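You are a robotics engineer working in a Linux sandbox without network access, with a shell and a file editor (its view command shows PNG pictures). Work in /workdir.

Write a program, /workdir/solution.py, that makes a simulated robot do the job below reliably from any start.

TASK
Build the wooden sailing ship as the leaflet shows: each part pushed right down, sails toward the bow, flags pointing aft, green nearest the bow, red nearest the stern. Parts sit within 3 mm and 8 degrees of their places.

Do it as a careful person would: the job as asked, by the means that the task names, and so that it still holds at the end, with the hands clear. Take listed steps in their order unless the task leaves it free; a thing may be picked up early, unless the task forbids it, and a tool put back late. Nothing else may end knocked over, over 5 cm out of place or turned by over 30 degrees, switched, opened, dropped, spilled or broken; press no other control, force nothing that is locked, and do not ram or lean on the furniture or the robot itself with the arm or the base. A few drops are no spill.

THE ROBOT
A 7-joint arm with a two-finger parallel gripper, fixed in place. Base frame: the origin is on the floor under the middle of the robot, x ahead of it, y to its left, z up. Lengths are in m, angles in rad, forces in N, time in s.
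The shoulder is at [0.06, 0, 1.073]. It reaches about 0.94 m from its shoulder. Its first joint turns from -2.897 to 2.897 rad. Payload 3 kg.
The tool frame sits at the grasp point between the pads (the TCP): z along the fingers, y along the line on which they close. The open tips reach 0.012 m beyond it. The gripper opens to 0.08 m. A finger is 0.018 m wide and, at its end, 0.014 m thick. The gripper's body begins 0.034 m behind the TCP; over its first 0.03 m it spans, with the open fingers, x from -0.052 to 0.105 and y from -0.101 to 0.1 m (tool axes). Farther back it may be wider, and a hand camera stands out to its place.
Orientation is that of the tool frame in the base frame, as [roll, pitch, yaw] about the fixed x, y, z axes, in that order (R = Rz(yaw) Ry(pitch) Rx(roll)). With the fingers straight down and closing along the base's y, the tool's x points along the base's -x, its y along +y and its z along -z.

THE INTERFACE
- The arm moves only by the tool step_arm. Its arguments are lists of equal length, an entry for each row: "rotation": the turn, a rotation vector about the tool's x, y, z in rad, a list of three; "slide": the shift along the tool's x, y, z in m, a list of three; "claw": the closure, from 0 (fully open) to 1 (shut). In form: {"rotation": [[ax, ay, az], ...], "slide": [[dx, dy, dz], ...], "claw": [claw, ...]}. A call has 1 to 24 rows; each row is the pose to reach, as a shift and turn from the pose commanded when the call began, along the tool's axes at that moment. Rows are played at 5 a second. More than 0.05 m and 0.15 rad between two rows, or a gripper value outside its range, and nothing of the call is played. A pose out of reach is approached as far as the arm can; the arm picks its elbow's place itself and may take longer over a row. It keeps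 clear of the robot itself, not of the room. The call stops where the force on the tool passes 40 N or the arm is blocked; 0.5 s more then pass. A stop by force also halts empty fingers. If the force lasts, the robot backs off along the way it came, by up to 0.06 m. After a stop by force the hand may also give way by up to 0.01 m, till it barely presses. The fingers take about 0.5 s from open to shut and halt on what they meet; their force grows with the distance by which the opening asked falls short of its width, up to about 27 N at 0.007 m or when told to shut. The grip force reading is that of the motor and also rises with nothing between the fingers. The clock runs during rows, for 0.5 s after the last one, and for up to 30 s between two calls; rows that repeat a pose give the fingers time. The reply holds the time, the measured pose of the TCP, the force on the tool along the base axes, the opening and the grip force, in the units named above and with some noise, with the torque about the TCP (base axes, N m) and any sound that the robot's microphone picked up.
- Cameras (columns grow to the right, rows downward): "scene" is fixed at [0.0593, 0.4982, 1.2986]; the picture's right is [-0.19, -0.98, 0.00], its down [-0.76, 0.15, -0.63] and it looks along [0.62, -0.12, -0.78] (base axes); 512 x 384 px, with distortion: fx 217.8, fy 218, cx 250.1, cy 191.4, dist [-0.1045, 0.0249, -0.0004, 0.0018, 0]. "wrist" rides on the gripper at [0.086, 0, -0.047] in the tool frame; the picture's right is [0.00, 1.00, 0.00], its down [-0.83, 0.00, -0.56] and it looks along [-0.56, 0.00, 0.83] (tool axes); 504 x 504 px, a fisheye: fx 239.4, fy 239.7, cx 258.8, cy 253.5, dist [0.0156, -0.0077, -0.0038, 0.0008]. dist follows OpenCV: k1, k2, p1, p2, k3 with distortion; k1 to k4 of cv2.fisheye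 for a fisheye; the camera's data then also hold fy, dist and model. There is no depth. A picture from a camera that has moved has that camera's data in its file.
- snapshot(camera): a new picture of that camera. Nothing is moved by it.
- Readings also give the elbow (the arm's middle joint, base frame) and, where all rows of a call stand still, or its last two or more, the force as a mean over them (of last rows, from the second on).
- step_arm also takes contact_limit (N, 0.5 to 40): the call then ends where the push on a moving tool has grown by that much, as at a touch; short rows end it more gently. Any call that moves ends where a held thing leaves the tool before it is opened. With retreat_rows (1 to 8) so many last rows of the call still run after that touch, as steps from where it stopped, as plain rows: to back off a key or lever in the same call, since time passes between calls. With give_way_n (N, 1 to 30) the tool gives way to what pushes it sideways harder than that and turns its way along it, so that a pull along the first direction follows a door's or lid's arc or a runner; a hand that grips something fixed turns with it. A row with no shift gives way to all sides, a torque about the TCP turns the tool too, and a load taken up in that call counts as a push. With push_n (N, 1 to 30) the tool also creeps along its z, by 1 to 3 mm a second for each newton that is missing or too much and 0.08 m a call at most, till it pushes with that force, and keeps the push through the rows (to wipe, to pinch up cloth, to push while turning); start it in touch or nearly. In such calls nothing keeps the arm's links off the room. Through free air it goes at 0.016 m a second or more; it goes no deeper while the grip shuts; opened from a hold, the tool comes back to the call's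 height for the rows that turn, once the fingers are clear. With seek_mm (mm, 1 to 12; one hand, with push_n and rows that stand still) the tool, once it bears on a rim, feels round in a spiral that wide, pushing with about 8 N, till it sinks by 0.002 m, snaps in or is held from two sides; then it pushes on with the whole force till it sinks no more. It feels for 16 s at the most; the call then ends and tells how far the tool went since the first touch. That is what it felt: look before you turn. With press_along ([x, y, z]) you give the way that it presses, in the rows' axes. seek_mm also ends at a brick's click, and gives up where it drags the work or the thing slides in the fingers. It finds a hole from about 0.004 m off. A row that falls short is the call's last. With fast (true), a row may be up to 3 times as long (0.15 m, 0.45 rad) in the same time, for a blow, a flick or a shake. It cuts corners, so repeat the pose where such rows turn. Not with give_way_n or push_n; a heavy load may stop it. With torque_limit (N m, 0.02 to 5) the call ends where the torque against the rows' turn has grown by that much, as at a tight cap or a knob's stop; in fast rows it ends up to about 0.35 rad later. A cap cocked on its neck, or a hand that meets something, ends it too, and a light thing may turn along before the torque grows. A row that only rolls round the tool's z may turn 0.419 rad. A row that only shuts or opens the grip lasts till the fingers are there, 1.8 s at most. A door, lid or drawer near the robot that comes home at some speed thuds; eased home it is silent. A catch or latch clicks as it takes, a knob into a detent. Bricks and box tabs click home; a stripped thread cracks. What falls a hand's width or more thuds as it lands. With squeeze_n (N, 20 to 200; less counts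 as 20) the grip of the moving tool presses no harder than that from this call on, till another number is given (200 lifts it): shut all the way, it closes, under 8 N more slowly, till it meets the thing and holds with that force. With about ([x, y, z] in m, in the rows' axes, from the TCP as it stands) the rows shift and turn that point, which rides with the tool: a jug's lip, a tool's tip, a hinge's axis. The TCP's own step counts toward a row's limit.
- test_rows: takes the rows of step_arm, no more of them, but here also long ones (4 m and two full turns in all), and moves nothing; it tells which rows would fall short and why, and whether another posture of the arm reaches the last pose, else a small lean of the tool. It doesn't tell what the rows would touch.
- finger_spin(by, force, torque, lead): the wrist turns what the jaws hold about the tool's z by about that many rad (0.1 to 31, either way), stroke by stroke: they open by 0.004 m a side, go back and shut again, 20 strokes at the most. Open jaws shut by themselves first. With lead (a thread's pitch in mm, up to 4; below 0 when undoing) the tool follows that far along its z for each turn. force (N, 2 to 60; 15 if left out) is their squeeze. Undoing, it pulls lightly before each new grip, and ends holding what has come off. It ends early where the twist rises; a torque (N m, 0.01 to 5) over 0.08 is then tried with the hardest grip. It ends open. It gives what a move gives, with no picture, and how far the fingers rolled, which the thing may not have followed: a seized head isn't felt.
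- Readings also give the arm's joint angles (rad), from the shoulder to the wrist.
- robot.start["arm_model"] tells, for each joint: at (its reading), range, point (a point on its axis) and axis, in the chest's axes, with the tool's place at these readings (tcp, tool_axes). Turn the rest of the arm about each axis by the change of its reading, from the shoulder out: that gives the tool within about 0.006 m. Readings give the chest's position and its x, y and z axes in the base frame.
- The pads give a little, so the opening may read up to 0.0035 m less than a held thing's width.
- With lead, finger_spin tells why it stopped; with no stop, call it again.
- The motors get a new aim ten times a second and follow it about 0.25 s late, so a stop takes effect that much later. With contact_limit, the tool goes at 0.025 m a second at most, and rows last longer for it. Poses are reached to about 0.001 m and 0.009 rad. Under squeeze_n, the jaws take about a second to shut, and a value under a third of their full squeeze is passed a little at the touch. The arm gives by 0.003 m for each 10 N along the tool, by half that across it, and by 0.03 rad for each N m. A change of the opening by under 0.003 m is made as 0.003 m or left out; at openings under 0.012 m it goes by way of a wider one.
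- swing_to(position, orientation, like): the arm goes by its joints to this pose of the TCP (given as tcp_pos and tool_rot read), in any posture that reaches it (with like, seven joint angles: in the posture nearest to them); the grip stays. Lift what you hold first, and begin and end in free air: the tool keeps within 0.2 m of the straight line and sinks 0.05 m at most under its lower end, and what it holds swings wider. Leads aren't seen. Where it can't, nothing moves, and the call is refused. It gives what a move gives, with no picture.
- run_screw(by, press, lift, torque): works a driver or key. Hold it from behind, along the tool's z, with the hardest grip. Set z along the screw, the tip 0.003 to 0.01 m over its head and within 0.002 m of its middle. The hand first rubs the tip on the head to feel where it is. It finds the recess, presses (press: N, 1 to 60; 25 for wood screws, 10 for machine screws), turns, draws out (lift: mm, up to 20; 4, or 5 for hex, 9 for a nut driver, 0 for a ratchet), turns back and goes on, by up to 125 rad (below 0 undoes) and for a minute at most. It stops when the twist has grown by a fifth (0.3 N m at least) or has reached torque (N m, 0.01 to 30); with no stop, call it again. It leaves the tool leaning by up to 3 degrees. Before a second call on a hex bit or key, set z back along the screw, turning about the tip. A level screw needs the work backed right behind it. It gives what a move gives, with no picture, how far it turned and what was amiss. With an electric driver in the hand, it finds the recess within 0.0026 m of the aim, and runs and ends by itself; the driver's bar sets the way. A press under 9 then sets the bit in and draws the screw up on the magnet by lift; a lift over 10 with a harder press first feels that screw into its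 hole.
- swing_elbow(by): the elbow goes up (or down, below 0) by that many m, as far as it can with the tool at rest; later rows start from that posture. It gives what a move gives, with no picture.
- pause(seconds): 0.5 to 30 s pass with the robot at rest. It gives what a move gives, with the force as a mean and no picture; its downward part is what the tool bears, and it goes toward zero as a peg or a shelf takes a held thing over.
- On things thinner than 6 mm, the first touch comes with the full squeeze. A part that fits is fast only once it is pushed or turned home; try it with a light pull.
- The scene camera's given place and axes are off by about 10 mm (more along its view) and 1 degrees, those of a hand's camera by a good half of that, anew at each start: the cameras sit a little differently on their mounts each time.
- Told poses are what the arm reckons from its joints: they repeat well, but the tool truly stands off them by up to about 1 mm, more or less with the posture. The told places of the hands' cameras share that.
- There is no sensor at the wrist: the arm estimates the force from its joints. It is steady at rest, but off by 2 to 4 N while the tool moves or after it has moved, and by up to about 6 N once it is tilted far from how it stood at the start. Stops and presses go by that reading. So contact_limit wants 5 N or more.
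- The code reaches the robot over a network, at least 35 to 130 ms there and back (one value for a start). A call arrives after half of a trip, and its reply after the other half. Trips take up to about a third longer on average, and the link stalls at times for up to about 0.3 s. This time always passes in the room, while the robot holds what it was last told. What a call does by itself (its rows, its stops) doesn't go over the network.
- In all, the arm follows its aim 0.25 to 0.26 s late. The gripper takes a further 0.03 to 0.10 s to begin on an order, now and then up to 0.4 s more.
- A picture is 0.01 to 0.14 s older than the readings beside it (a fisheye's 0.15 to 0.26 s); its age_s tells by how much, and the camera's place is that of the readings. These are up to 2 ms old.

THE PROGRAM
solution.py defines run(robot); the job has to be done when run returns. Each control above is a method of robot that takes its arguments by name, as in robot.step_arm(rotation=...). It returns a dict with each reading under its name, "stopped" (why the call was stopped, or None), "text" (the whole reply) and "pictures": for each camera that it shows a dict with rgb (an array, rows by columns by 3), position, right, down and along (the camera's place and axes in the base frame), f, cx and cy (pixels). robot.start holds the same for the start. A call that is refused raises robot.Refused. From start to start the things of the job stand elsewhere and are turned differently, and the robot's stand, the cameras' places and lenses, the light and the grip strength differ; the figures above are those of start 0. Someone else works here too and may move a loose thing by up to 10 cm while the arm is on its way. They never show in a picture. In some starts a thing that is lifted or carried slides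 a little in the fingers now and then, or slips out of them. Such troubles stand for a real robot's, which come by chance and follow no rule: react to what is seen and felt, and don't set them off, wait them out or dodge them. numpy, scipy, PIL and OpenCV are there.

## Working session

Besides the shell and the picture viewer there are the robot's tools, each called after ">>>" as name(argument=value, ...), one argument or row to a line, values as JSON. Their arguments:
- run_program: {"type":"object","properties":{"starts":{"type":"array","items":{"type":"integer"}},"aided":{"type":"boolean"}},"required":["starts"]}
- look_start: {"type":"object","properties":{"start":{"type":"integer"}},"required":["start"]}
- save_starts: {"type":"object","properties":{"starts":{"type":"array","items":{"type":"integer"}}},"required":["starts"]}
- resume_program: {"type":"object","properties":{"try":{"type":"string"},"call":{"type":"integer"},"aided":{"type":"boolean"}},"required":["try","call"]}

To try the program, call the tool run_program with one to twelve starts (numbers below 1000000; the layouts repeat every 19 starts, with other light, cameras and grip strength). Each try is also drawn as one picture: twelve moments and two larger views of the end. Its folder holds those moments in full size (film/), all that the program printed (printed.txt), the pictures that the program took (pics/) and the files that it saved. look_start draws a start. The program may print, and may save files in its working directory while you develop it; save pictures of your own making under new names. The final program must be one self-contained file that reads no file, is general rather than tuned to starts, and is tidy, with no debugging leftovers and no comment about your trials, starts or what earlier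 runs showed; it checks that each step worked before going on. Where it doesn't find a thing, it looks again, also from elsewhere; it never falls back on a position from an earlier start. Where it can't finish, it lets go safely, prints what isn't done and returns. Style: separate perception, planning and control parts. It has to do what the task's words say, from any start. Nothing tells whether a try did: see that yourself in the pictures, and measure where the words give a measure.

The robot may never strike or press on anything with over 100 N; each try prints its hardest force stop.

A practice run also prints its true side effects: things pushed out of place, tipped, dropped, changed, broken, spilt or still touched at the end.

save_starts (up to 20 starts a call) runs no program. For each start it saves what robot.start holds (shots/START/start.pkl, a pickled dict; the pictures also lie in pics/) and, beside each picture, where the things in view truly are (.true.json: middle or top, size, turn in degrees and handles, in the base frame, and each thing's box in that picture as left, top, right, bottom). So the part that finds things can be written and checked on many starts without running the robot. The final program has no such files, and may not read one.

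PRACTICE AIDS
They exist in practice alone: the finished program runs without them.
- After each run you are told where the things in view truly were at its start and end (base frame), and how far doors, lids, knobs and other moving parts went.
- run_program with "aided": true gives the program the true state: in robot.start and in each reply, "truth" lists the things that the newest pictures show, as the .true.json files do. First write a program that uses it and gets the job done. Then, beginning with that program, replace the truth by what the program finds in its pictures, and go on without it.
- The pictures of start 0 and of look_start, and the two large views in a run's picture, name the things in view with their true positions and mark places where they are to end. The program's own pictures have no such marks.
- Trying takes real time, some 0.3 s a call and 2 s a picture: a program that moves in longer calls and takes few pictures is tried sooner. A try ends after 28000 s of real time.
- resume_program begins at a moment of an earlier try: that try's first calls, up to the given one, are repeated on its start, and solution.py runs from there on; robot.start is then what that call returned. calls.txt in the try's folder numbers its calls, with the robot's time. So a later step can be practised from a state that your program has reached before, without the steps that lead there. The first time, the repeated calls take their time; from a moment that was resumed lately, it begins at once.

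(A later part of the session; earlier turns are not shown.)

```bash
cd /workdir && cat src/g_grasp.py src/h_plan.py
```

```text
# =============================================================================
# Planning: grasps
# =============================================================================

MOST_TILT = 56 * DEG
FINGER_TIP = 10.5 * MM
PAD_GAP = 4.5 * MM
FINGER_TIPS = np.array(list(itertools.product((-9, 9), (-13.6, 13.6), (10.5,)))) * MM  # the corners of the shut fingers
MOVE_COST = 3.0  # what it costs to put a part down and take it anew; a cost of 1 is a slight risk


def ramp(value, good, bad):
    """A cost that is 0 up to the good value and 1 at the bad one."""
    return np.maximum((value - good) / (bad - good), 0) ** 2


class Grasps:
    """Ways to hold a part: the tool's poses in the part's frame, the widths between the pads, and their costs."""

    def __init__(self, poses, widths, costs):
        self.poses, self.widths, self.costs = np.reshape(poses, (-1, 4, 4)), np.array(widths), np.array(costs)

    def __len__(self):
        return len(self.costs)

    def only(self, picks):
        return Grasps(self.poses[picks], self.widths[picks], self.costs[picks])


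def pad_places(shape, block, axis, R, slack=0.0):
    """Good places for the TCP, with widths and costs, when the tool is turned by R and pinches this block along the axis.

    slack tells how far the rest of the shape may stand out between the pads.
    """
    middle, size = block.mean(1), np.ptp(block, axis=1)
    width, first, second = size @ np.abs(R[:, 1]) + 2 * slack, (axis + 1) % 3, (axis + 2) % 3
    face = np.zeros((11, 11, 3))
    face[..., first], face[..., second] = np.meshgrid(*[np.linspace(-5, 5, 11) / 11 * size[k] for k in (first, second)])
    face, points = face.reshape(-1, 3) @ R, (shape.rough - middle) @ R
    beyond, finger = np.abs(points[:, 1]) - width / 2, PAD_GAP + 16 * MM + np.clip(-0.8 * points[:, 2] - 5 * MM, 0, 12 * MM)
    proud = np.r_[points[(beyond > 0.5 * MM) & (beyond < finger) & (np.abs(points[:, 0]) < 25 * MM)], [(1, 1, 1)]]
    sides, depths = (g.reshape(-1, 1) * MM for g in np.meshgrid(np.arange(-10, 11, 2), np.arange(-20, 4, 1.25)))
    touch = (np.abs(face[:, 0] - sides) < 8.9 * MM) & (np.abs(face[:, 2] - depths - 1.8 * MM) < 7.8 * MM)
    area = touch.mean(1) * size[first] * size[second] / MM ** 2 + 1e-6
    contact = touch @ face / np.maximum(touch.sum(1, keepdims=True), 1)
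    finger_room = np.maximum(np.abs(proud[:, 0] - sides) - 9.5 * MM, proud[:, 2] - depths - FINGER_TIP).min(1)
    palm_room = points[:, 2].min() - depths[:, 0] + 34 * MM
    lever = np.linalg.norm((middle + contact @ R.T)[:, :2], axis=1)
    off_pad = np.hypot(contact[:, 0] - sides[:, 0], contact[:, 2] - depths[:, 0] - 1.8 * MM)
    costs = ((60 / area) ** 2 + 0.3 * (np.minimum(lever, 15 * MM) / (10 * MM)) ** 2 + 0.5 * (off_pad / (10 * MM)) ** 2
             + np.clip(1 - finger_room / (4 * MM), 0, 9) ** 2 + np.clip(1 - palm_room / (10 * MM), 0, 9) ** 2)
    costs[(area < 35) | (finger_room < 1.2 * MM) | (palm_room < 3 * MM) | (width > 0.078 - 2 * PAD_GAP)] = np.inf
    table = costs.reshape(-1, 11)
    row, column = np.unravel_index(table.argmin(), table.shape)
    shallower = [r * 11 + table[r].argmin() for r in range(row + 1)]
    aside = [table[:, c].argmin() * 11 + c for c in (column - 4, column - 2, column + 2, column + 4) if 0 <= c < 11]
    return [(pose(R * flip, middle + R @ (sides[k, 0], 0, depths[k, 0])), width, costs[k])
            for k in shallower + aside if costs[k] < min(3, costs.min() + 1.5) for flip in ((1, 1, 1), (-1, -1, 1))]


def blocks(pinches):
    return [(extents(*block) * MM, "xyz".index(axis)) for *block, axes in pinches for axis in axes]


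@functools.cache
def grasps_of(kind):
    """The grasps that hold the part squarely, by two flat faces."""
    rows = []
    for (block, axis), angle in itertools.product(blocks(kind.pinches), np.arange(0, 360, 9)):
        R = turn(np.eye(3)[axis] * angle * DEG) @ np.roll(np.eye(3), axis - 1, 0)
        rows += pad_places(kind.shape, block, axis, R)
    return Grasps(*zip(*rows))


def rough_grasps(thing):
    """Grasps at any heading that will do to shift the part; the pads may take it askew or by its ends."""
    rows, kind = [(np.eye(4), 0, np.inf)], thing.kind
    for yaw, lean, roll in itertools.product(np.arange(0, 180, 10), np.arange(-45, 46, 15), (0, -13, 13)):
        R = thing.pose[:3, :3].T @ Rotation.from_euler("ZYX", (yaw, lean, roll), degrees=True).as_matrix() @ TOOL_DOWN
        for number, (block, axis) in enumerate(blocks(kind.pinches) + blocks(kind.ends)):
            skew = np.arccos(min(abs(R[axis, 1]), 1))
            if skew < 47 * DEG:
                extra = (skew / (40 * DEG)) ** 2 + abs(lean) * DEG * skew + abs(roll) / 20 + 0.5 * (number >= len(blocks(kind.pinches)))
                places = pad_places(kind.shape, block, axis, R, min(5 * MM, 12 * MM * skew))
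                rows += [(T, width, cost + extra) for T, width, cost in places]
    grasps = Grasps(*zip(*rows))
    return grasps.only(np.isfinite(grasps.costs + posture_cost(thing.pose @ grasps.poses, grasps.widths)))


def squared(kind, at):
    """The pose in which the pads will hold the part: a round one that lies rolls until its peg is square between them."""
    if kind.alike != ROUND or abs(at[2, 2]) > 0.7:
        return at
    return at @ pose(turn(EZ * ((heading(at[2, :3]) + np.pi / 4) % (np.pi / 2) - np.pi / 4)))


def tilt_cost(tools):
    """The cost of leaning the tool; infinite where it leans too far."""
    tilts = np.arccos(np.clip(-tools[..., 2, 2], -1, 1))
    return np.where(tilts < MOST_TILT, (tilts / (42 * DEG)) ** 2, np.inf)


def hand_bottom(tools, widths):
    """The lowest height to which the hand reaches, less the room that it should keep."""
    up, height = tools[..., 2, :3], tools[..., 2, 3]
    tips = FINGER_TIP * -up[..., 2] + 9 * MM * np.abs(up[..., 0]) + (widths / 2 + PAD_GAP + 14 * MM) * np.abs(up[..., 1])
    return height + np.minimum(-tips - 1.2 * MM, (up @ PALM.outmost.T).min(-1) - 5 * MM)


def posture_cost(tools, widths):
    return np.where(hand_bottom(tools, widths) > BENCH_Z, tilt_cost(tools), np.inf)


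@functools.cache
def toppling(kind):
    """A table of the part's sides; for each, the rest that it comes to when let go with that side up, and how doubtful that is."""
    steps = np.arange(3000) + 0.5
    heights, angles = 1 - steps / 1500, steps * np.pi * (3 - np.sqrt(5))
    ups = np.c_[np.sqrt(1 - heights ** 2)[:, None] * np.c_[np.cos(angles), np.sin(angles)], heights]
    arms, rolled = kind.firm - kind.centre, ups
    for _ in range(150):
        foot = arms[(rolled @ arms.T).argmin(1)]
        rolled = unit(rolled + 1.5 * DEG * unit(foot - rolled * np.sum(foot * rolled, 1, keepdims=True)))
    table = cKDTree(ups)
    doubts = angle_between(rolled[table.query(ups, 24)[1]], rolled[:, None]).max(1)
    return table, (rolled @ np.array([T[2, :3] for T, _ in kind.rests]).T).argmax(1), doubts


LEANING = np.array([pose(turn(EY * angle * DEG) @ TOOL_DOWN) for angle in range(-55, 56, 5)])


def lay_options(kind, grasps):
    """For each grasp and each lean of the tool: the part's height over the bench when it is let go, its rest and the cost."""
    leaning = LEANING[:, :3, :3]
    ups = np.einsum("lk,gjk->glj", leaning[:, 2], grasps.poses[:, :3, :3])
    tools = np.zeros(ups.shape[:2] + (4, 4))
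    tools[..., :3, :3], tools[..., 2, 3] = leaning, np.einsum("glj,gj->gl", ups, grasps.poses[:, :3, 3])
    heights = np.maximum(-(ups @ kind.firm.T).min(2), -hand_bottom(tools, grasps.widths[:, None]))
    table, outcomes, doubts = toppling(kind)
    nearest = table.query(ups)[1]
    rests, rest_rows = outcomes[nearest], np.array([T[2] for T, _ in kind.rests])
    fall = heights + ups @ kind.centre - (rest_rows @ (*kind.centre, 1))[rests]
    shaky = ramp(np.array([margin for _, margin in kind.rests]), 10 * DEG, 5 * DEG)
    costs = tilt_cost(tools) + fall / (10 * MM) + angle_between(ups, rest_rows[rests, :3]) + 6 * doubts[nearest] + shaky[rests]
    return heights, rests, np.where(fall < 0.025, costs, np.inf)


def come_to_rest(kind, at, rest):
    """The pose that a part takes when it topples from its pose into that rest."""
    R = aligning(at[:3, :3] @ rest[2, :3], EZ) @ at[:3, :3]
    return pose(R, (*(apply(at, kind.centre) - R @ kind.centre)[:2], BENCH_Z + rest[2, 3]))


@functools.lru_cache(30)
def makeshifts_at(kind, place):
    grasps = rough_grasps(Thing(kind, np.frombuffer(place).reshape(4, 4)))
    return grasps, *lay_options(kind, grasps)[1:]


def makeshifts(thing):
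    """The rough grasps for a part as it lies, with the rests that they lead to and the costs of that."""
    return makeshifts_at(thing.kind, thing.pose.tobytes())


def upturned(kind, at):
    """Whether it is a sail that lies on its head or stands on the back of its hub."""
    return kind in SAILS and at[2, 0] > -0.3 and at[2, 2] < 0.35 and abs(at[2, 1]) < 0.62


def on_its_foot(kind):
    """The number of the rest in which a sail leans on the foot of its cloth."""
    return np.argmax([T[2, :3] @ (1, 0, 1) for T, _ in kind.rests])


def rolling(sail):
    """The poses through which an upturned sail goes as it rolls backward over its hub, until it leans on its foot."""
    axis, last = unit(sail.pose[:3, 1] * (1, 1, 0)), sail.kind.rests[on_its_foot(sail.kind)][0]
    poses = [sail.pose]
    while poses[-1][2, 2] < last[2, 2] * np.hypot(*poses[-1][2, :3:2]) - 0.1:
        corners = apply(poses[-1], sail.shape.solids[0].corners)
        pivot = corners[(corners @ (EZ - 0.05 * np.cross(axis, EZ))).argmin()]
        poses.append(nudged(poses[-1], np.r_[0, 0, 0, 8 * DEG * axis], pivot))
    return poses


def tipping_path(sail, side):
    """Poses in which the shut fingers push the sail's cloth through that roll; side tells which way the tool faces."""
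    poses, axis = rolling(sail), unit(sail.pose[:3, 1] * (1, 1, 0))
    R = np.array([np.cross(EZ, side * axis), side * axis, -EZ]).T
    tips, spot, path = FINGER_TIPS @ R.T, (CLOTH_X + 1.5 * MM, 0, sail.shape.corners[:, 2].min() + 8 * MM), []
    for at in poses:
        normal, first = at[:3, 0], tips[(tips @ (at[:3, 0] - 0.2 * at[:3, 2])).argmin()]
        reach = first - axis * (first @ axis)
        path.append(pose(R, apply(at, spot) - reach - normal * ((tips - reach) @ normal).min()))
    return [shifted(path[0], 0.012 * sail.pose[:3, 0]), *path]


@functools.cache
def regrasp_tables(kind):
    """The costs of taking the part from each rest with each grasp, and where each grasp can lay it at what cost."""
    grasps = grasps_of(kind)
    taking = [grasps.costs + posture_cost(squared(kind, shifted(T, BENCH_Z * EZ)) @ grasps.poses, grasps.widths)
              for T, _ in kind.rests]
    return np.array(taking), *lay_options(kind, grasps)[1:]


def regrasp_values(kind, finishing):
    """From the cost of finishing with each grasp: the cost from each rest on, and from each grasp on by way of a rest."""
    taking, rests, laying = regrasp_tables(kind)
    by_rest, tippable = np.inf, [upturned(kind, T) for T, _ in kind.rests]
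    for _ in range(4):
        from_rest = (taking + np.minimum(finishing, by_rest)).min(1)
        from_rest = np.minimum(from_rest, np.where(tippable, MOVE_COST + from_rest[on_its_foot(kind)], np.inf))
        by_rest = (laying + from_rest[rests]).min(1) + MOVE_COST
    return from_rest, by_rest


# =============================================================================
# Planning: keeping clear of things
# =============================================================================

class Scene:
    """What is known of the things on the bench."""

    def __init__(self):
        self.bench = self.hull = None
        self.fixtures, self.loose, self.seated = [], [], {}
        self.ever_filled = set()  # seats
        self.clutter = np.zeros((0, 3))
        self.failures = []  # poses of the tool in which something went wrong

    @property
    def ship(self):
        return [self.hull, *self.seated.values()] if self.hull else []

    @property
    def things(self):
        return self.ship + self.fixtures + self.loose

    def add(self, things):
        for thing in things:
            (self.loose if thing.kind in PARTS else self.fixtures).append(thing)
            self.clutter = self.clutter[thing.clearance(self.clutter) > 12 * MM]

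    def remove(self, thing):
        (self.loose if thing.kind in PARTS else self.fixtures).remove(thing)

    def fill(self, seat, part):
        self.seated[seat] = part
        self.ever_filled.add(seat)

    def as_seated(self, seats):
        """The parts as they would sit in those of the seats that are empty."""
        return [Thing(seat.kind, self.hull.pose @ seat.poses[0]) for seat in seats if seat not in self.seated]

    def unseat(self, seat):
        """Takes back the part in the seat and those on top of it."""
        self.seated.pop(seat, None)
        for other in [other for other in self.seated if other.base is seat]:
            self.unseat(other)

    def lacking(self):
        return collections.Counter({kind: kind.count for kind in RACKS + PARTS}) - collections.Counter(t.kind for t in self.things)

    def move_ship(self, hull_pose):
        change = hull_pose @ inverse(self.hull.pose)
        for thing in self.ship:
            thing.pose = change @ thing.pose

    def obstacles(self, without=(), more=()):
        return Obstacles([thing for thing in self.things + list(more) if thing not in without], self.clutter, self.failures)


class Obstacles:
    """Points on everything that the robot has to keep clear of."""

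    CELL, CORNER = 5 * MM, np.array([-1.0, -1.0])

    def __init__(self, bodies, clutter, failures):
        self.failures = failures
        self.points = np.concatenate([apply(body.pose, body.shape.rough) for body in bodies] + [clutter]).astype(np.float32)

    def near(self, point, radius):
        return self.points[np.sum(np.square(self.points[:, :2] - point[:2]), 1) < radius ** 2]

    def mistrust(self, tool):
        """A cost for poses like those in which something went wrong."""
        return sum(2.0 for other in self.failures for apart, angle in [gap(tool, other)] if apart < 15 * MM and angle < 20 * DEG)

    def cells(self, points):
        return tuple(np.moveaxis(((points[..., :2] - self.CORNER) / self.CELL).astype(int).clip(0, 499), -1, 0))

    def tree(self):
        return cKDTree(self.points)

    def link_room(self, links):
        """The share of room that the arm keeps, for each row of balls on its links."""
        return (self.tree.query(links, distance_upper_bound=0.12)[0].min(1) - LINK_RADIUS - 0.008) / 0.035

    def heights(self):
        heights = np.full((500, 500), BENCH_Z, np.float32)
        np.maximum.at(heights, self.cells(self.points), self.points[:, 2])
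        return heights

    def skyline(self):
        """The height above which it is safe to travel."""
        return cv2.dilate(self.heights, cv2.getStructuringElement(cv2.MORPH_ELLIPSE, (11, 11))) + 0.022

    def needed_lift(self, tools, links, load=None):
        """How far each of the tool's poses has to be raised to be above the skyline; load is given in the tool's frame."""
        points = HAND_OUTLINE if load is None else np.r_[HAND_OUTLINE, apply(load.pose, load.shape.rough[::5])]
        ring = np.array([LINK_RADIUS * share * level(angle) - LINK_RADIUS * np.sqrt(1 - share ** 2) * EZ
                         for share in (0.45, 0.95) for angle in np.arange(0, 360, 30) * DEG])
        points = np.concatenate([spread_over(tools, points), (links[:, :, None] + ring).reshape(len(links), -1, 3)], 1)
        return np.maximum((self.skyline[self.cells(points)] - points[..., 2]).max(1), 0)


LINK_RADIUS = 0.065
HAND_OUTLINE = np.concatenate([PALM.rough[PALM.rough[:, 2] > -0.11][::2], PALM.corners,
                               np.mgrid[-10:11:20, -54:55:18, 10:11].reshape(3, -1).T * MM])
RISE = np.array([0, 8, 18, 30, 48, 72, 100, 135, 175, 220]) * MM
BACK_OFF = 30 * MM


def room_share(shape, points, least, plenty):
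    """1 where the points stay plenty away from the shape, falling to 0 where they come as near as least."""
    for axis in (2, 0, 1):
        points = points[np.abs(points[:, axis] - shape.middle[axis]) < shape.size[axis] / 2 + plenty]
    return min(1, (shape.clearance(points).min() - least) / (plenty - least)) if len(points) else 1


def hand_room(points, width, shifts, own=False):
    """The share of room that the hand keeps from points in the tool's frame, when it is shifted in these ways."""
    least = 1
    for shift in shifts:
        moved = points - shift.astype(np.float32)
        jaws = moved[np.abs(moved[:, 0]) < 17 * MM]
        outside = np.abs(jaws[:, 1]) - width / 2
        jaws[:, 1] = outside - (PAD_GAP if own else outside.clip(0, PAD_GAP))
        least = min(least, room_share(FINGER, jaws, *((1.4 * MM, 3 * MM) if own else (1.8 * MM, 4.5 * MM))),
                    room_share(PALM, moved, *((3 * MM, 6 * MM) if own else (4 * MM, 14 * MM))))
        if least <= 0:
            break
    return least


class Stance:
    """How the hand stands at a part. It comes and goes along way, and straight up from there."""

    def __init__(self, grasp, tool, joints, way, cost):
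        self.grasp, self.tool, self.joints, self.way, self.cost = grasp, tool, joints, way, cost
        self.width, self.part = grasp.widths[0], tool @ inverse(grasp.poses[0])


class Site:
    """The stances at a part, for each of the grasps with the part at each of the poses; they are worked out on demand."""

    def __init__(self, kin, kind, poses, grasps, obstacles):
        self.kin, self.kind, self.grasps, self.obstacles = kin, kind, grasps, obstacles
        self.tools = np.array(poses)[:, None] @ grasps.poses
        self.bounds = posture_cost(self.tools, grasps.widths)
        self.points = [obstacles.near(apply(at, kind.shape.middle), 0.24 + kind.shape.radius) for at in poses]
        self.stances = {}

    def costs(self, picks):
        """The costs of the stances for these grasps, a row for each of the part's poses."""
        keys = list(itertools.product(range(len(self.tools)), picks))
        self.work_out([key for key in keys if key not in self.stances and np.isfinite(self.bounds[key])])
        return np.reshape([self.stances[key].cost if self.stances.get(key) else np.inf for key in keys], (len(self.tools), -1))

    def stance(self, k):
        """The best stance for a grasp, or None."""
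        return self.stances.get((self.costs([k]).argmin(), k))

    def work_out(self, keys):
        self.stances.update(dict.fromkeys(keys))
        free = [(key, room, way) for key in keys for room, way in [self.hand_way(*key)] if room > 0]
        if not free:
            return
        tools = np.array([self.tools[key] for key, _, _ in free])
        joints, reached = self.kin.solve(tools)
        raised, reached_too = self.kin.solve(tools + 0.06 * np.outer((0, 0, 1, 0), (0, 0, 0, 1)), joints, steps=8)
        strains = np.maximum(self.kin.strain(joints), self.kin.strain(raised))
        link_rooms = self.obstacles.link_room(self.kin.links(joints))
        for n, (key, room, way) in enumerate(free):
            if reached[n] and reached_too[n] and link_rooms[n] > 0:
                cost = self.bounds[key] + strains[n] + 2.5 * (1 - min(room, link_rooms[n])) ** 2 + self.obstacles.mistrust(tools[n])
                self.stances[key] = Stance(self.grasps.only([key[1]]), tools[n], joints[n], way, cost)

    def hand_way(self, place, k):
        """The share of room that the hand has as it comes and goes, and the way that it takes."""
        tool, width, points = self.tools[place, k], self.grasps.widths[k], self.points[place]
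        up = tool[2, :3]
        points = apply(inverse(tool).astype(np.float32), points[points[:, 2] > hand_bottom(tool, width) - 0.02])
        room = hand_room(points, width, np.outer(RISE, up))
        if room > 0 and up[2] > -0.999:
            own = apply(inverse(self.grasps.poses[k]), self.kind.shape.rough)
            if hand_room(own, width, np.outer(RISE[1:6], up), True) < 0.3:
                shifts = np.r_[np.outer((0.3, 0.65), -BACK_OFF * EZ), np.outer(RISE, up) - BACK_OFF * EZ]
                return min(room, hand_room(points, width, shifts), hand_room(own, width, shifts[2:8], True)), -BACK_OFF * tool[:3, 2]
        return room, np.zeros(3)


def cheapest(bounds, costs, limit=np.inf):
    """The index with the least cost, and that cost. bounds are lower bounds, by which most costs need not be worked out."""
    best, order, size = None, np.argsort(bounds), 12
    while len(order := order[bounds[order] < limit - 0.05]):
        values = costs(order[:size], limit)
        if values.min() < limit:
            best, limit = order[values.argmin()], values.min()
        order, size = order[size:], min(2 * size, 300)
    return best, limit


def best_pick(site, onward=0.0, then=None, limit=np.inf):
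    """The best stance to take a part in, and the whole cost with what follows: a cost for each grasp, or a site."""
    def costs(picks, limit):
        values = given[picks] + site.costs(picks).min(0)
        if then is not None:
            hopeful = values + following[picks] < limit
            values[hopeful] += then.costs(picks[hopeful]).min(0)
            values[~hopeful] = np.inf
        return values

    given, following = site.grasps.costs + onward, 0 if then is None else then.bounds.min(0)
    k, cost = cheapest(given + site.bounds.min(0) + following, costs, limit)
    return (None, np.inf) if k is None else (site.stance(k), cost)


def route(kin, obstacles, start, posture, goal, load=None):
    """Poses that lead over everything, from straight above start to goal, itself raised over the skyline; or None."""
    ends, joints = np.array([start, goal]), np.array([posture, kin.solve([goal])[0][0]])
    ends[:, 2, 3] += obstacles.needed_lift(ends, kin.links(joints), load)
    joints, reached = kin.solve(ends, joints, margin=0.05, steps=10)
    if not reached[1]:
        return None
    joints = np.linspace(*joints, 50)
    tools = kin.forward(joints)[0]
    tools[[0, -1]] = ends
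    for _ in range(2):
        heights = tools[:, 2, 3] + obstacles.needed_lift(tools, kin.links(joints), load)
        for _ in range(1500):
            heights[1:-1] = np.maximum(heights[1:-1], (heights[:-2] + heights[2:]) / 2)
        tools[:, 2, 3] = heights
        joints, reached = kin.solve(tools, joints, margin=0.05, steps=6)
        reached[[0, -1]] = True
        tools[~reached] = kin.forward(joints)[0][~reached]
    return tools
```

```bash
cd /workdir && cat src/i_moves.py src/e3_track.py src/e2_room.py
```

```text
# =============================================================================
# Planning: moves
# =============================================================================

# The part to take and how. With a seat, it is meant for that seat; direct tells whether it gets there in this grasp.
Move = collections.namedtuple("Move", "cost thing stance seat direct")
NO_MOVE = Move(np.inf, None, None, None, False)


class Planner:
    def __init__(self, kin, scene):
        self.kin, self.scene = kin, scene

    def seat_poses(self, seat):
        return [self.scene.hull.pose @ T for T in seat.poses]

    def seat_site(self, seat, grasps, without=()):
        return Site(self.kin, seat.kind, self.seat_poses(seat), grasps, self.scene.obstacles(without))

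    def pick_site(self, thing, without=(), more=(), grasps=None):
        grasps = grasps_of(thing.kind) if grasps is None else grasps
        return Site(self.kin, thing.kind, [thing.pose], grasps, self.scene.obstacles([thing, *without], more))

    def tipping(self, thing, without=(), more=()):
        """The stance from which to tip an upturned sail onto its foot, or None; its width is zero."""
        if not upturned(thing.kind, thing.pose):
            return None
        obstacles = self.scene.obstacles([thing, *without], more)
        points, stances = np.r_[obstacles.near(thing.middle, 0.14), np.zeros((1, 3))], []
        if all(Body(thing.shape, at).clearance(points).min() > 4 * MM for at in rolling(thing)[::-2]):
            for path in (tipping_path(thing, side) for side in (1, -1)):
                tools = np.array(path)[np.linspace(0, len(path) - 1, 4, dtype=int)]
                site = Site(self.kin, thing.kind, [thing.pose], Grasps(inverse(thing.pose) @ tools, [0] * 4, [0] * 4), obstacles)
                if np.isfinite(cost := site.costs(range(4)).max()):
                    stances.append(site.stance(0))
                    stances[-1].cost = cost
        return min(stances, key=lambda stance: stance.cost, default=None)

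    def finishing(self, kind, site=None):
        """For each grasp, the cost of putting the part into the seat at the site; with no site, of holding it upright."""
        return tilt_cost(grasps_of(kind).poses) if site is None else site.costs(range(len(site.grasps))).min(0)

    def covering(self, thing):
        """The loose parts that lie over this one."""
        def lies_over(other):
            points = apply(other.pose, other.shape.rough)
            points = points[thing.clearance(points) > 1.5 * MM]
            return thing.hides(thing.middle - 5 * EZ, points).sum() > 2

        return [other for other in neighbours(thing, self.scene.loose, 0.0) if lies_over(other)]

    def in_the_way(self, move):
        """The loose parts that hinder the hand in the move."""
        tool, others = move.stance.tool, [other for other in self.scene.loose if other is not move.thing]
        shifts = np.outer(RISE, tool[2, :3])
        shifts = np.r_[shifts, shifts + move.stance.way @ tool[:3, :3]]
        rooms = [hand_room(apply(inverse(tool) @ other.pose, other.shape.rough), move.stance.width, shifts) for other in others]
        return [others[k] for k in np.argsort(rooms) if rooms[k] < 0.5]

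    def best_move(self, pairs, without=(), more=(), limit=np.inf):
        """The cheapest way to begin with one of the pairs of a part and its seat; with no seat, the part is put aside."""
        def weigh(thing, seat, site, onward, then=None):
            nonlocal best
            stance, cost = best_pick(site, onward + delays[seat], then, best.cost)
            if stance:
                best = Move(cost, thing, stance, seat, then is not None)

        best = NO_MOVE._replace(cost=limit)
        sites = {thing: self.pick_site(thing, without, more) for thing in dict(pairs)}
        delays = {seat: 0.4 * k for k, seat in enumerate(dict.fromkeys(seat for _, seat in pairs))}
        targets = {seat: seat and self.seat_site(seat, grasps_of(seat.kind), sites) for seat in delays}
        values = functools.cache(lambda kind, seat: regrasp_values(kind, self.finishing(kind, targets[seat])))
        for thing, seat in pairs:
            if seat:
                weigh(thing, seat, sites[thing], 0.0, targets[seat])
        for thing, seat in pairs:
            if best.cost > MOVE_COST + 1 + delays[seat]:
                weigh(thing, seat, sites[thing], values(thing.kind, seat)[1])
                if stance := self.tipping(thing, without, more):
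                    cost = stance.cost + values(thing.kind, seat)[0][on_its_foot(thing.kind)] + delays[seat] + MOVE_COST * (1 if seat else 2)
                    best = min(best, Move(cost, thing, stance, seat, False), key=lambda move: move.cost)
        for thing, seat in pairs:
            if best.cost > MOVE_COST + 3 + delays[seat]:
                grasps, rests, costs = makeshifts(thing)
                onward = (costs + values(thing.kind, seat)[0][rests]).min(1) + MOVE_COST
                weigh(thing, seat, self.pick_site(thing, without, more, grasps), onward)
        return best if best.thing else NO_MOVE

    def next_move(self, pairs, depth=2):
        """The best move for one of the pairs, or one that puts aside a part which is in the way."""
        best = self.best_move([(thing, seat) for thing, seat in pairs if not self.covering(thing)])
        for thing, seat in dict(pairs[::-1]).items():
            if depth and best.cost > 2 * MOVE_COST + 1:
                free = self.best_move([(thing, seat)], self.scene.loose, limit=best.cost - MOVE_COST)
                blockers = list(dict.fromkeys(self.covering(thing) + self.in_the_way(free))) if free.thing else []
                for blocker in blockers[:2]:
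                    first = self.next_move([(blocker, None)], depth - 1)
                    cost = free.cost + first.cost + MOVE_COST * (len(blockers) - 1)
                    best = min(best, first._replace(cost=cost), key=lambda move: move.cost)
        return best

    def precaution(self, seats):
        """A move that puts aside a part which would be hard to get at once these seats are filled."""
        coming = self.scene.as_seated(seats)
        for thing in self.scene.loose:
            if any(np.linalg.norm((thing.middle - part.middle)[:2]) < 0.13 + part.shape.radius for part in coming):
                finishing = self.finishing(thing.kind)
                onward = np.minimum(finishing, regrasp_values(thing.kind, finishing)[1])
                later = best_pick(self.pick_site(thing, self.scene.loose, coming), onward)[1]
                if later > MOVE_COST + 1:
                    later = min(later, self.best_move([(thing, None)], self.scene.loose, coming, later).cost)
                    if self.best_move([(thing, None)], self.scene.loose, limit=later - 1.5).thing:
                        move = self.next_move([(thing, None)])
                        if move.thing:
                            return move
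        return NO_MOVE

    def free_spots(self, kind, obstacles, count):
        """Good places on the bench to lay a part, each with a cost."""
        along = apply(inverse(self.scene.bench), self.scene.hull.middle)[0]
        grid = np.mgrid[along - 0.45:along + 0.45:0.01, 0.05:0.4:0.01, 0:1].reshape(3, -1).T
        spots = apply(self.scene.bench, grid)
        low, tall = (ndimage.distance_transform_edt(obstacles.heights < BENCH_Z + height)[obstacles.cells(spots)] * obstacles.CELL
                     for height in (MM, 0.04))
        reach = np.linalg.norm((spots - self.kin.shoulder)[:, :2], axis=1)
        costs = (ramp(low - kind.shape.radius, 0.035, 0.012) + ramp(tall, 0.15, 0.06)
                 + ramp(grid[:, 1] - kind.shape.radius, 0.08, 0.03) + ramp(abs(reach - 0.53), 0, 0.25))
        costs[low < kind.shape.radius + 5 * MM] += 10
        chosen = []
        for _ in range(count):
            best = costs.argmin()
            chosen.append((spots[best], costs[best]))
            costs[np.linalg.norm(spots - spots[best], axis=1) < 0.06] = np.inf
        return chosen

    def lay_down(self, kind, grasp, seat=None):
        """The stance in which to lay the held part on the bench, and the pose to which it should come; it is meant for the seat."""
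        finishing = self.finishing(kind, seat and self.seat_site(seat, grasps_of(kind)))
        from_rest, by_rest = regrasp_values(kind, finishing)
        heights, rests, costs = (table[0] for table in lay_options(kind, grasp))
        totals = np.minimum(costs, 20) + np.minimum(from_rest[rests], 20) + tilt_cost(LEANING)
        coming = self.scene.as_seated(itertools.chain(*STEPS) if seat is None else [])
        options = []
        for (spot, cost), lean in itertools.product(self.free_spots(kind, self.scene.obstacles(more=coming), 5), np.argsort(totals)[:3]):
            for yaw in np.arange(0, 360, 30) * DEG:
                R = turn(EZ * yaw) @ LEANING[lean, :3, :3] @ grasp.poses[0, :3, :3].T
                options.append((pose(R, (*(spot - R @ kind.centre)[:2], BENCH_Z + heights[lean] + 0.1 * MM)), lean, cost))
        site = Site(self.kin, kind, [at for at, _, _ in options], grasp, self.scene.obstacles())
        costs = site.costs([0])[:, 0] + [cost + totals[lean] - tilt_cost(LEANING[lean]) for _, lean, cost in options]
        best, least = (None, None), np.inf
        for k in np.argsort(costs)[:40]:
            if costs[k] < least - 0.3:
                at, lean, _ = options[k]
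                thing = Thing(kind, squared(kind, come_to_rest(kind, at, kind.rests[rests[lean]][0])))
                onward = best_pick(self.pick_site(thing, more=coming), np.minimum(finishing, by_rest), limit=from_rest[rests[lean]] + 4)[1]
                if stance := self.tipping(thing, more=coming):
                    onward = min(onward, stance.cost + MOVE_COST + from_rest[on_its_foot(kind)])
                cost = costs[k] + np.clip(np.nan_to_num(onward - min(from_rest[rests[lean]], 20)), 0, 5)
                if cost < least:
                    best, least = (site.stances[k, 0], thing.pose), cost
        return best


# =============================================================================
# Perception: keeping track of things that are known
# =============================================================================

def share_in_view(body, view, others):
    points = body.skin[:80]
    shown = view.shows(points)
    for other in others:
        shown &= ~other.hides(view.eye, points)
    return shown.mean()


def at_rest(thing):
    """The nearest pose in which the part can stay on the bench or in a rack, or None if there is none near."""
    slots = {place[2] for rack in RACKS for kind, place in rack.slots if kind is thing.kind}
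    rests = [T for T, _ in thing.kind.rests] + [pose(None, EZ * height * MM) for height in slots]
    poses = [come_to_rest(thing.kind, thing.pose, rest) for rest in rests]
    misfits = [max(apart / (5 * MM), angle / (9 * DEG)) for apart, angle in (gap(at, thing.pose) for at in poses)]
    return poses[np.argmin(misfits)] if min(misfits) < 1 else None


def refitted(thing, views, others, rng=None):
    """The part as the views show it, at rest if that fits them. With rng, other turns and places nearby are tried too."""
    others = [other for other in others if other is not thing]
    best = settle(Thing(thing.kind, thing.pose), views, others, spread=(3 * MM,) * 3 + (0.08,) * 3)
    if rng:
        variant = best_variant(thing, views, others, rng, 2 if best.merit > 0.55 else 12)
        best = variant if variant.merit > best.merit + 0.03 else best
    if (rest := at_rest(best)) is not None:
        resting = settle(Thing(thing.kind, rest), views, others, (3, 2), (2 * MM, 2 * MM, 0.5 * MM, 0.003, 0.003, 0.1))
        best = resting if resting.merit > best.merit - 0.05 else best
    return best


class Hold:
    """A part between the pads; at is its pose in the tool's frame.

    One picture hardly tells how far away a part is. Its outline is therefore traced while its pose is known,
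    and later pictures are only compared with that.
    """

    def __init__(self, thing, view):
        self.kind, self.opening, self.at = thing.kind, view.opening, inverse(view.tool) @ thing.pose
        self.merits, self.sure = [], False
        self.trace(view)

    @property
    def grasp(self):
        return Grasps([inverse(self.at)], [self.opening + 0.5 * MM], [0.0])

    @property
    def square(self):
        """Whether the part is known to lie flat between the pads."""
        return self.sure and any(gap(at, self.at)[1] < 4 * DEG for at in self.pinched(self.kind.pinches))

    def body(self, tool=np.eye(4)):
        return Thing(self.kind, tool @ self.at)

    def pinched(self, pinches):
        """The poses that the part takes if the pads come to lie flat on one of the pinches."""
        for block, axis in blocks(pinches):
            side, middle = self.at[:3, axis] * np.sign(self.at[1, axis]), block.mean(1)
            if side[1] > 0.6 and abs(np.ptp(block[axis]) - self.opening - 0.5 * MM) < 2.5 * MM:
                flat = nudged(self.at, np.r_[0, 0, 0, turn_vector(aligning(side, EY))], apply(self.at, middle))
                yield shifted(flat, -EY * apply(flat, middle))

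    def trace(self, view):
        body = self.body(view.tool)
        match = EdgeMatch(view, body, [], 2)
        world, gradient, offset, weight = match.terms(1.2)
        plain = weight > 0.4 * match.weight
        world += gradient * (offset / np.sum(gradient ** 2, 1))[:, None]
        self.points, self.tangents = apply(inverse(body.pose), world[plain]), match.tangents[plain]

    def traced_edges(self, view, body, _):
        shown = view.shows(apply(body.pose, self.points))
        return self.points[shown], self.tangents[shown]

    def tracked(self, at, view, spread, frame, reaches=(3, 2)):
        """The part with its traced outline fitted to the view, beginning at this pose between the pads."""
        thing = Thing(self.kind, view.tool @ at)
        thing.merit = fit(thing, [view], [], reaches, spread, view.tool @ frame, self.traced_edges)
        return thing

    def pinch(self, view, others):
        """Finds how the part came to lie as the fingers shut."""
        self.opening = view.opening
        flat = list(self.pinched(self.kind.pinches))
        seen = [self.tracked(at, view, (0.7 * MM, 0.5 * MM, 0.7 * MM, 0.003, 0.02, 0.003), np.eye(4))
                for at in flat if gap(at, self.at)[1] < 8 * DEG]
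        if not seen or seen[0].merit < 0.45:
            seen = [settle(Thing(self.kind, view.tool @ at), [view], others, spread=(MM, MM, MM, 0.05, 0.05, 0.1), frame=view.tool)
                    for at in (*flat, *self.pinched(self.kind.ends), self.at)]
        best = max(seen, key=lambda thing: thing.merit)
        log("  pinch %.2f open %.1f" % (best.merit, self.opening / MM), len(seen), show(inverse(view.tool) @ best.pose @ inverse(self.at)))  #DBG
        self.at, self.sure = inverse(view.tool) @ best.pose, best.merit > 0.45
        self.trace(view)

    def follow(self, view):
        """Looks whether the part has slid or turned between the pads."""
        down = unit(-view.tool[2, :3] * (1, 0, 1))
        frame, spread = pose(aligning(EZ, down)), (0.5 * MM, 0.1 * MM, 3 * MM, 0.001, 0.1, 0.001)
        stayed = self.tracked(self.at, view, (1e-6,) * 6, frame, (2,))
        slid = self.tracked(self.at, view, spread, frame)
        if slid.merit < 0.7:
            step = 3 * MM / (self.kind.shape.radius + np.linalg.norm(self.body().middle))
            starts = [nudged(self.at, np.r_[down * way * MM, EY * angle], np.zeros(3))
                      for way in range(-6, 13, 3) for angle in np.r_[-np.arange(step, 0.4, step), np.arange(0, 0.4, step)]]
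            tried = sorted((self.tracked(at, view, spread, frame, (4,)) for at in starts), key=lambda thing: -thing.merit)
            tried = [self.tracked(inverse(view.tool) @ thing.pose, view, spread, frame) for thing in tried[:4]]
            slid = max(slid, *tried, key=lambda thing: thing.merit - 8 * gap(thing.pose, stayed.pose)[0] - 0.3 * gap(thing.pose, stayed.pose)[1])
        if slid.merit > max(1.3 * stayed.merit, 0.3) + 0.1:
            log("  SLID %.2f %.2f" % (stayed.merit, slid.merit), show(inverse(view.tool) @ slid.pose @ inverse(self.at)), off_truth(slid))  #DBG
            self.at = inverse(view.tool) @ slid.pose
        self.merits.append(max(stayed.merit, slid.merit))


# =============================================================================
# Perception: the bench, the hull, the leaflet and the clutter
# =============================================================================

def climb(score, starts, spread, rng, rounds=10):
    """The best row of parameters that a random search finds near the best of the starts, and its score."""
    def scores(rows):
        return np.concatenate([score(rows[k:k + 200]) for k in range(0, len(rows), 200)])

    rows = np.array(starts, float)
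    for shrink in np.geomspace(1, 0.1, rounds):
        best = rows[np.argsort(-scores(rows))[:8]]
        rows = np.r_[best, np.repeat(best, 24, 0) + rng.normal(size=(24 * len(best), len(spread))) * spread * shrink]
    values = scores(rows)
    return rows[values.argmax()], values.max()


def standing_poses(rows):
    """Poses on the bench, from rows of x, y and heading."""
    poses = np.tile(np.eye(4), (len(rows), 1, 1))
    poses[:, :3, :3] = turn(np.outer(rows[:, 2], EZ))
    poses[:, :2, 3], poses[:, 2, 3] = rows[:, :2], BENCH_Z
    return poses


def spread_over(poses, points):
    """The points at each of the poses."""
    return (points @ poses[:, :3, :3].transpose(0, 2, 1) + poses[:, None, :3, 3]).astype(np.float32)


def find_bench(views, rng):
    """A frame on the bench's front edge, with x along the edge and y across the bench."""
    strip = np.array([(x, y, 0) for y in (-0.016, -0.004, 0.004, 0.016) for x in np.linspace(-0.45, 0.45, 30)])

    def frames(rows):
        return standing_poses(np.c_[rows[:, 1] * np.cos(rows[:, 0]), rows[:, 1] * np.sin(rows[:, 0]), rows[:, 0] - np.pi / 2])

    def score(rows):
        points = spread_over(frames(rows), strip)
        paleness = sum(view.materials[..., BENCH][view.index(points)] * view.mask[view.index(points)] / 255 for view in views)
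        return paleness[:, 60:].mean(1) - paleness[:, :60].mean(1)

    starts = itertools.product(np.arange(-90, 135, 2) * DEG, np.arange(0.2, 0.7, 0.015))
    return frames(climb(score, list(starts), (DEG, 0.005), rng)[0][None])[0]


def deck_score(views, rows):
    """How plainly the views show the deck, for rows of the hull's x, y and heading and of a shift of the camera."""
    rail = np.array(mirrored(RAIL, DECK)) * MM
    rail = np.linspace(rail, np.roll(rail, -1, 0), 2, endpoint=False).reshape(-1, 3)
    outward = unit(rail * (0.1, 1, 0))
    inside = np.r_[rail - 0.006 * outward, rail - 0.02 * outward]
    points = spread_over(standing_poses(rows), np.r_[inside, rail + 0.006 * outward, rail + 0.02 * outward])
    total = seen = 0
    for view in views:
        at = view.index(points - (rows[:, None, 3:] @ view.camera[:3, :3].T).astype(np.float32))
        total = total + view.materials[..., PINE][at] * view.mask[at] / 255
        seen = seen + view.mask[at]
    pine = total / (seen + 0.3)
    return pine[:, :len(inside)].mean(1) - pine[:, len(inside):].mean(1)


def find_hull(views, bench, rng, near=None):
    """The hull's rough pose, anywhere on the bench or near an earlier pose; or None."""
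    if near is None:
        places, angles = apply(bench, np.mgrid[-0.45:0.45:0.03, 0.08:0.55:0.02, 0:1].reshape(3, -1).T), np.arange(0, 360, 15) * DEG
    else:
        places, angles = apply(near, np.mgrid[-0.13:0.14:0.02, -0.13:0.14:0.01, 0:1].reshape(3, -1).T), np.arange(-48, 49, 6) * DEG + heading(near[:3, 0])
    starts = [(x, y, angle, 0, 0, 0) for x, y, _ in places for angle in angles]
    row, score = climb(lambda rows: deck_score(views, rows), starts, (0.02, 0.02, 0.1, 0, 0, 0), rng)
    return Thing(HULL, standing_poses(row[None])[0]) if score > (0.3 if near is None else 0.1) else None


def calibrate_on(hull, views, rng):
    """Brings hull and camera roughly into agreement by the deck's colour, then finely by the edges."""
    x, y, angle = *hull.pose[:2, 3], heading(hull.pose[:3, 0])
    row, _ = max((climb(lambda rows: deck_score(views, rows), [(x, y, angle + flip, 0, 0, 0)],
                        (0.012, 0.012, 0.04, 0.005, 0.005, 0.008), rng, 14) for flip in (0, np.pi)), key=lambda r: r[1])
    hull.pose, View.mount_error = standing_poses(row[None])[0], View.mount_error @ pose(None, row[3:])
    return calibrate(hull, views)


def find_leaflet(views, bench, hull, rng):
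    """The leaflet, as the leaning plane behind the hull on which the views agree about the print; or None."""
    along, across, _ = apply(inverse(bench), hull.pose[:3, 3])
    views = sorted(views, key=lambda view: np.linalg.norm(view.eye - apply(bench, (along, across + 0.2, 0.08))))[:12]
    clear = [view.mask & ~view.covered_by([hull]) for view in views]
    prints = [cv2.GaussianBlur(np.log(v.smooth[..., 2] + 6), (0, 0), 1.5) for v in views]
    prints = [np.clip(image - cv2.blur(image, (21, 21)), -0.15, 0.15) * seen for image, seen in zip(prints, clear)]
    slope = np.array([0, np.cos(61.5 * DEG), np.sin(61.5 * DEG)])

    def frames(rows):
        return standing_poses(np.c_[apply(bench, np.c_[np.full(len(rows), along), rows])[:, :2], rows[:, 1] + heading(bench[:3, 0])])

    def agreement(rows, columns, heights):
        points = spread_over(frames(rows), (columns[:, None, None] * EX + heights[:, None] * slope).reshape(-1, 3))
        places = [view.index(points) for view in views]
        ink = np.array([image[at] for image, at in zip(prints, places)])
        count = sum(seen[at].astype(np.float32) for seen, at in zip(clear, places))
        shared = (ink.sum(0) ** 2 - np.sum(ink ** 2, 0)) / (count * (count - 1) + 2)
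        return shared.reshape(len(rows), len(columns), -1).mean(2) / 0.15 ** 2

    starts = itertools.product(across + np.arange(0.06, 0.35, 0.006), np.arange(-15, 16, 3) * DEG)
    columns, heights = np.linspace(-0.15, 0.15, 36), np.linspace(0.02, 0.17, 16)
    row, score = climb(lambda rows: agreement(rows, columns, heights).mean(1), list(starts), (0.003, DEG), rng, 4)
    if score < 0.05:
        return None
    columns = np.arange(-0.45, 0.45, 0.003)
    printed = ndimage.uniform_filter1d(agreement(row[None], columns, np.linspace(0.01, 0.19, 60))[0], 5)
    printed = np.clip(printed / score - 0.3, -0.1, 0.3)
    middle = columns[np.convolve(printed, np.sqrt(np.hanning(142)).clip(0, 0.5), "same").argmax()]
    return Thing(LEAFLET, frames(row[None])[0] @ pose(None, middle * EX))


def find_clutter(volume, things):
    """Points on whatever else stands on the bench. Gaps in it count as filled, as pale things hardly show."""
    accounted = np.zeros(volume.counts[:2], np.uint8)
    for thing in things:
        cv2.fillConvexPoly(accounted, cv2.convexHull(apply(volume.unframe @ thing.pose, thing.shape.outmost)[:, 1::-1].astype(np.int32)), 1)
    filled = ndimage.binary_dilation(volume.evidence[BENCH] > 100, np.ones((1, 1, 3), bool))
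    heights = np.logical_and.accumulate(filled[..., 1:], 2).sum(2) * ~ndimage.binary_dilation(accounted, iterations=5)
    heights = ndimage.grey_opening(heights * (heights > 4), (3, 3))
    heights = np.maximum(heights, ndimage.grey_closing(heights, (31, 31)) * (accounted == 0))
    heights = ndimage.maximum_filter(heights + 2 * (heights > 0), 2)[::2, ::2, None] // 2
    layers = np.arange(1, heights.max() + 1)
    return apply(volume.frame, 2 * (np.argwhere((layers <= heights) & (layers >= ndimage.minimum_filter(heights, 3))) + EZ))
```

```bash
cd /workdir && cat tmp/o1 tmp/o2; echo; cat tmp/plan_all.txt | cut -c1-400; ps aux | grep t_plan | head
```

```text
0 t30 23 aside small sail a-20 r0 w18-> a-42 r0 5.0 t2; regrasp cannon w37-> 6.4 t6; regrasp red flag w15-> 4.6 t4
2 t68 26 regrasp lifeboat w64-> 5.0 t11; regrasp helm w11-> 5.1 t6; regrasp small sail a178 r0 w18-> a-179 r0 9.0 t12; nudge small sail a-179 r0 4.8; regrasp small sail a-179 r0 w18-> a-179 r0 9.2 t11; nudge small sail a-179 r0 5.3
4 t78 24 aside topmast w8-> 5.4 t8; pre topmast w8-> 4.8 t27; regrasp small sail a-42 r0 w18-> a-42 r0 5.7 t4; regrasp green flag w19-> 6.9 t13
6 t74 26 aside large sail w18-> a-49 r0 12.0 t5; regrasp lifeboat w39-> 6.4 t7; regrasp cannon w37-> 5.9 t8; regrasp cannon w25-> 6.7 t7; regrasp large sail a-51 r0 w19-> a-49 r0 10.7 t5; regrasp green flag w18-> 6.5 t12
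8 t37 21 helm direct 5.6; regrasp cannon w36-> 6.1 t7; FAIL cannon to port[]; regrasp small sail a-43 r0 w29-> a-42 r0 7.6 t5
10 t134 23 regrasp cannon w24-> 6.3 t29; FAIL cannon to port['cannon']; large sail a-37 r0 direct 5.1; regrasp large sail a-57 r5 w18-> a-49 r0 8.3 t8; regrasp small sail a-43 r0 w18-> a-42 r0 6.8 t5; regrasp red flag w15-> 4.5 t3
12 t69 28 aside large sail w18-> a-49 r0 9.6 t7; regrasp cannon w31-> 4.8 t7; regrasp cannon w24-> 7.0 t9; regrasp large sail a179 r0 w27-> a-179 r-2 12.9 t5; nudge large sail a-179 r-2 8.7; aside small sail a-42 r0 w21-> a-42 r0 13.6 t5; regrasp small sail a-43 r0 w18-> a-42 r0 5.8 t6; regrasp red flag w15-> 4.6 t4
1 t51 24 regrasp helm w14-> 7.3 t14; regrasp large sail a-165 r8 w18-> a179 r-2 12.9 t5; nudge large sail a179 r-2 6.3; large sail a-49 r0 direct 4.0; regrasp small sail a-43 r0 w18-> a-42 r0 5.9 t4
3 t115 25 aside large sail w18-> a-49 r0 12.3 t20; regrasp lifeboat w59-> 6.5 t8; regrasp cannon w36-> 7.2 t10; regrasp large sail a-50 r0 w18-> a-49 r0 10.1 t11; large sail a-49 r0 direct 4.1; topmast direct 4.3; small sail a-42 r0 direct 4.5; regrasp small sail a-43 r0 w18-> a-42 r0 7.7 t8
5 t97 25 regrasp lifeboat w36-> 6.1 t15; regrasp helm w27-> 5.8 t11; pre green flag w23-> 8.3 t27; small sail a-43 r0 direct 5.3; regrasp small sail a-90 r32 w21-> a-89 r32 11.9 t4; nudge small sail a-89 r32 4.8; yellow flag direct 4.0
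7 t85 25 regrasp cannon w24-> 9.6 t13; regrasp large sail a-51 r0 w18-> a-49 r0 9.1 t6; nudge small sail a-90 r-32 5.7; regrasp small sail a-27 r0 w19-> a-42 r0 9.5 t6; yellow flag direct 3.7; regrasp red flag w31-> 6.5 t7
9 t47 22 helm direct 4.8; regrasp large sail a-51 r0 w18-> a-49 r0 7.7 t14; regrasp large sail a-90 r0 w20-> a-49 r0 12.7 t4; large sail a-49 r0 direct 4.1; small sail a-26 r0 direct 4.4; green flag direct 4.5
11 t98 26 regrasp lifeboat w63-> 4.8 t6; aside topmast w8-> 10.7 t15; regrasp cannon w18-> 9.3 t14; regrasp large sail a-38 r0 w18-> a-49 r0 8.7 t7; small sail a-43 r0 direct 3.9; regrasp small sail a-43 r0 w30-> a-42 r0 8.2 t6; regrasp red flag w15-> 6.2 t12
13 t50 23 pre topmast w8-> 3.8 t21; regrasp small sail a-40 r-1 w26-> a-42 r0 8.3 t7; regrasp small sail a-43 r0 w19-> a-42 r0 9.3 t5

0 t26 23 aside small sail a-20 r0 w18-> a-42 r0 4.9 t2; regrasp cannon w37-> 5.9 t6; regrasp red flag w15-> 4.4 t3
2 t88 29 regrasp lifeboat w63-> 4.8 t10; regrasp helm w11-> 4.8 t5; regrasp small sail a178 r0 w18-> a152 r0 11.8 t9; regrasp small sail a152 r0 w18-> a104 r0 9.0 t10; regrasp small sail a104 r0 w18-> a89 r0 7.7 t9; small sail a89 r0 direct 4.8; regrasp small sail a-179 r0 w18-> a179 r0 20.1 t3; regrasp small sail a179 r0 w18-> a152 r0 16.8 t4; regrasp small sail a152 r0 w18-> a89 r0 14.0 t13; reg
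4 t44 22 regrasp cannon w29-> 7.0 t8; topmast direct 4.5; regrasp small sail a-42 r0 w18-> a-42 r0 5.2 t4; green flag direct 5.3
6 t54 25 aside large sail w18-> a-49 r0 11.9 t3; regrasp lifeboat w39-> 6.4 t7; regrasp cannon w37-> 5.6 t7; regrasp cannon w25-> 6.3 t6; regrasp large sail a-51 r0 w19-> a-49 r0 9.5 t5; green flag direct 4.6
8 t27 20 helm direct 4.0; regrasp cannon w36-> 5.6 t6; FAIL cannon to port[]; small sail a-43 r0 direct 5.2; red flag direct 5.0
10 t135 24 regrasp cannon w24-> 6.7 t35; regrasp cannon w41-> 9.9 t33; large sail a-37 r0 direct 4.3; regrasp large sail a-57 r5 w18-> a-49 r0 7.2 t8; regrasp small sail a-43 r0 w18-> a-42 r0 5.9 t3; red flag direct 3.9
12 t70 27 aside large sail w18-> a-49 r0 6.3 t4; regrasp cannon w31-> 4.6 t7; regrasp cannon w24-> 6.8 t15; regrasp large sail a179 r0 w27-> a89 r0 14.9 t5; regrasp large sail a89 r0 w18-> a89 r0 8.1 t8; large sail a89 r0 direct 6.1; aside small sail a-42 r0 w21-> a-42 r0 13.5 t4; regrasp small sail a-43 r0 w18-> a-42 r0 5.4 t4
14 t110 23 pre helm w19-> 6.8 t43; regrasp cannon w26-> 8.7 t14; regrasp large sail a-51 r0 w30-> a-49 r0 9.4 t6; small sail a-27 r0 direct 5.1; red flag direct 4.3
16 t57 22 regrasp small sail a-90 r0 w20-> a-42 r0 10.4 t4; regrasp red flag w30-> 5.2 t5
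18 t66 25 regrasp cannon w37-> 4.8 t3; regrasp large sail a-37 r0 w19-> a-49 r0 9.8 t5; regrasp topmast w21-> 5.3 t15; regrasp small sail a-42 r0 w29-> a-42 r0 7.3 t5; regrasp red flag w28-> 6.6 t10
1 t38 23 regrasp helm w23-> 6.3 t10; regrasp large sail a-165 r8 w18-> a89 r0 13.2 t5; large sail a89 r0 direct 4.0; regrasp small sail a-43 r0 w18-> a-42 r0 5.2 t3
3 t93 25 aside large sail w18-> a-49 r0 11.8 t15; regrasp lifeboat w59-> 6.0 t8; regrasp cannon w41-> 6.2 t6; large sail a-49 r0 direct 3.6; regrasp large sail a-50 r0 w18-> a-49 r0 8.6 t9; topmast direct 4.1; regrasp small sail a-43 r0 w18-> a-42 r0 7.3 t7
5 t70 23 regrasp lifeboat w39-> 5.4 t13; regrasp helm w27-> 5.4 t8; nudge small sail a-90 r32 5.2; yellow flag direct 4.3; green flag direct 6.4
7 t66 24 cannon direct 6.0; regrasp large sail a-51 r0 w18-> a-49 r0 7.5 t6; nudge small sail a-90 r-32 4.9; small sail a-42 r0 direct 5.7; regrasp small sail a-27 r0 w19-> a-42 r0 9.1 t6; regrasp red flag w31-> 5.9 t5
9 t32 22 helm direct 4.8; large sail a-51 r0 direct 5.6; nudge large sail a-90 r0 6.1; regrasp large sail a-49 r0 w20-> a-49 r0 9.3 t6; green flag direct 4.5
11 t62 25 regrasp lifeboat w63-> 4.5 t6; regrasp cannon w41-> 9.1 t15; regrasp large sail a-38 r0 w18-> a-49 r0 7.2 t9; regrasp small sail a-43 r0 w29-> a-42 r0 7.7 t6; regrasp red flag w15-> 6.0 t5
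13 t52 23 pre topmast w8-> 3.8 t14; regrasp small sail a-40 r-1 w26-> a-42 r0 7.6 t12; regrasp small sail a-43 r0 w19-> a-42 r0 8.9 t9
15 t145 28 regrasp helm w25-> 4.7 t5; regrasp cannon w36-> 5.1 t4; pre topmast w8-> 11.4 t46; pre red flag w23-> 9.6 t42; regrasp large sail a-179 r0 w18-> a89 r0 11.8 t4; large sail a89 r0 direct 4.3; regrasp small sail a-42 r0 w29-> a-42 r0 8.0 t5; regrasp small sail a-179 r0 w18-> a104 r0 11.5 t12; small sail a104 r0 direct 6.1; regrasp green flag w15-> 5.0 t3
17 t89 26 aside large sail w18-> a-49 r0 6.0 t2; cannon direct 5.3; regrasp cannon w27-> 5.2 t5; pre topmast w8-> 3.9 t34; regrasp large sail a-51 r0 w22-> a-49 r0 9.4 t6; large sail a-49 r0 direct 3.9; regrasp small sail a-178 r0 w18-> a104 r0 11.1 t8; regrasp small sail a104 r0 w18-> a89 r0 7.3 t6; small sail a89 r0 direct 4.0; green flag direct 4.2
agent     5333  0.0  0.1   5260  4160 ?        S    18:17   0:00 bash dev/both.sh dev/t_plan.py
agent     5400  0.0  0.0   4320  2700 ?        S    18:27   0:00 grep t_plan
```

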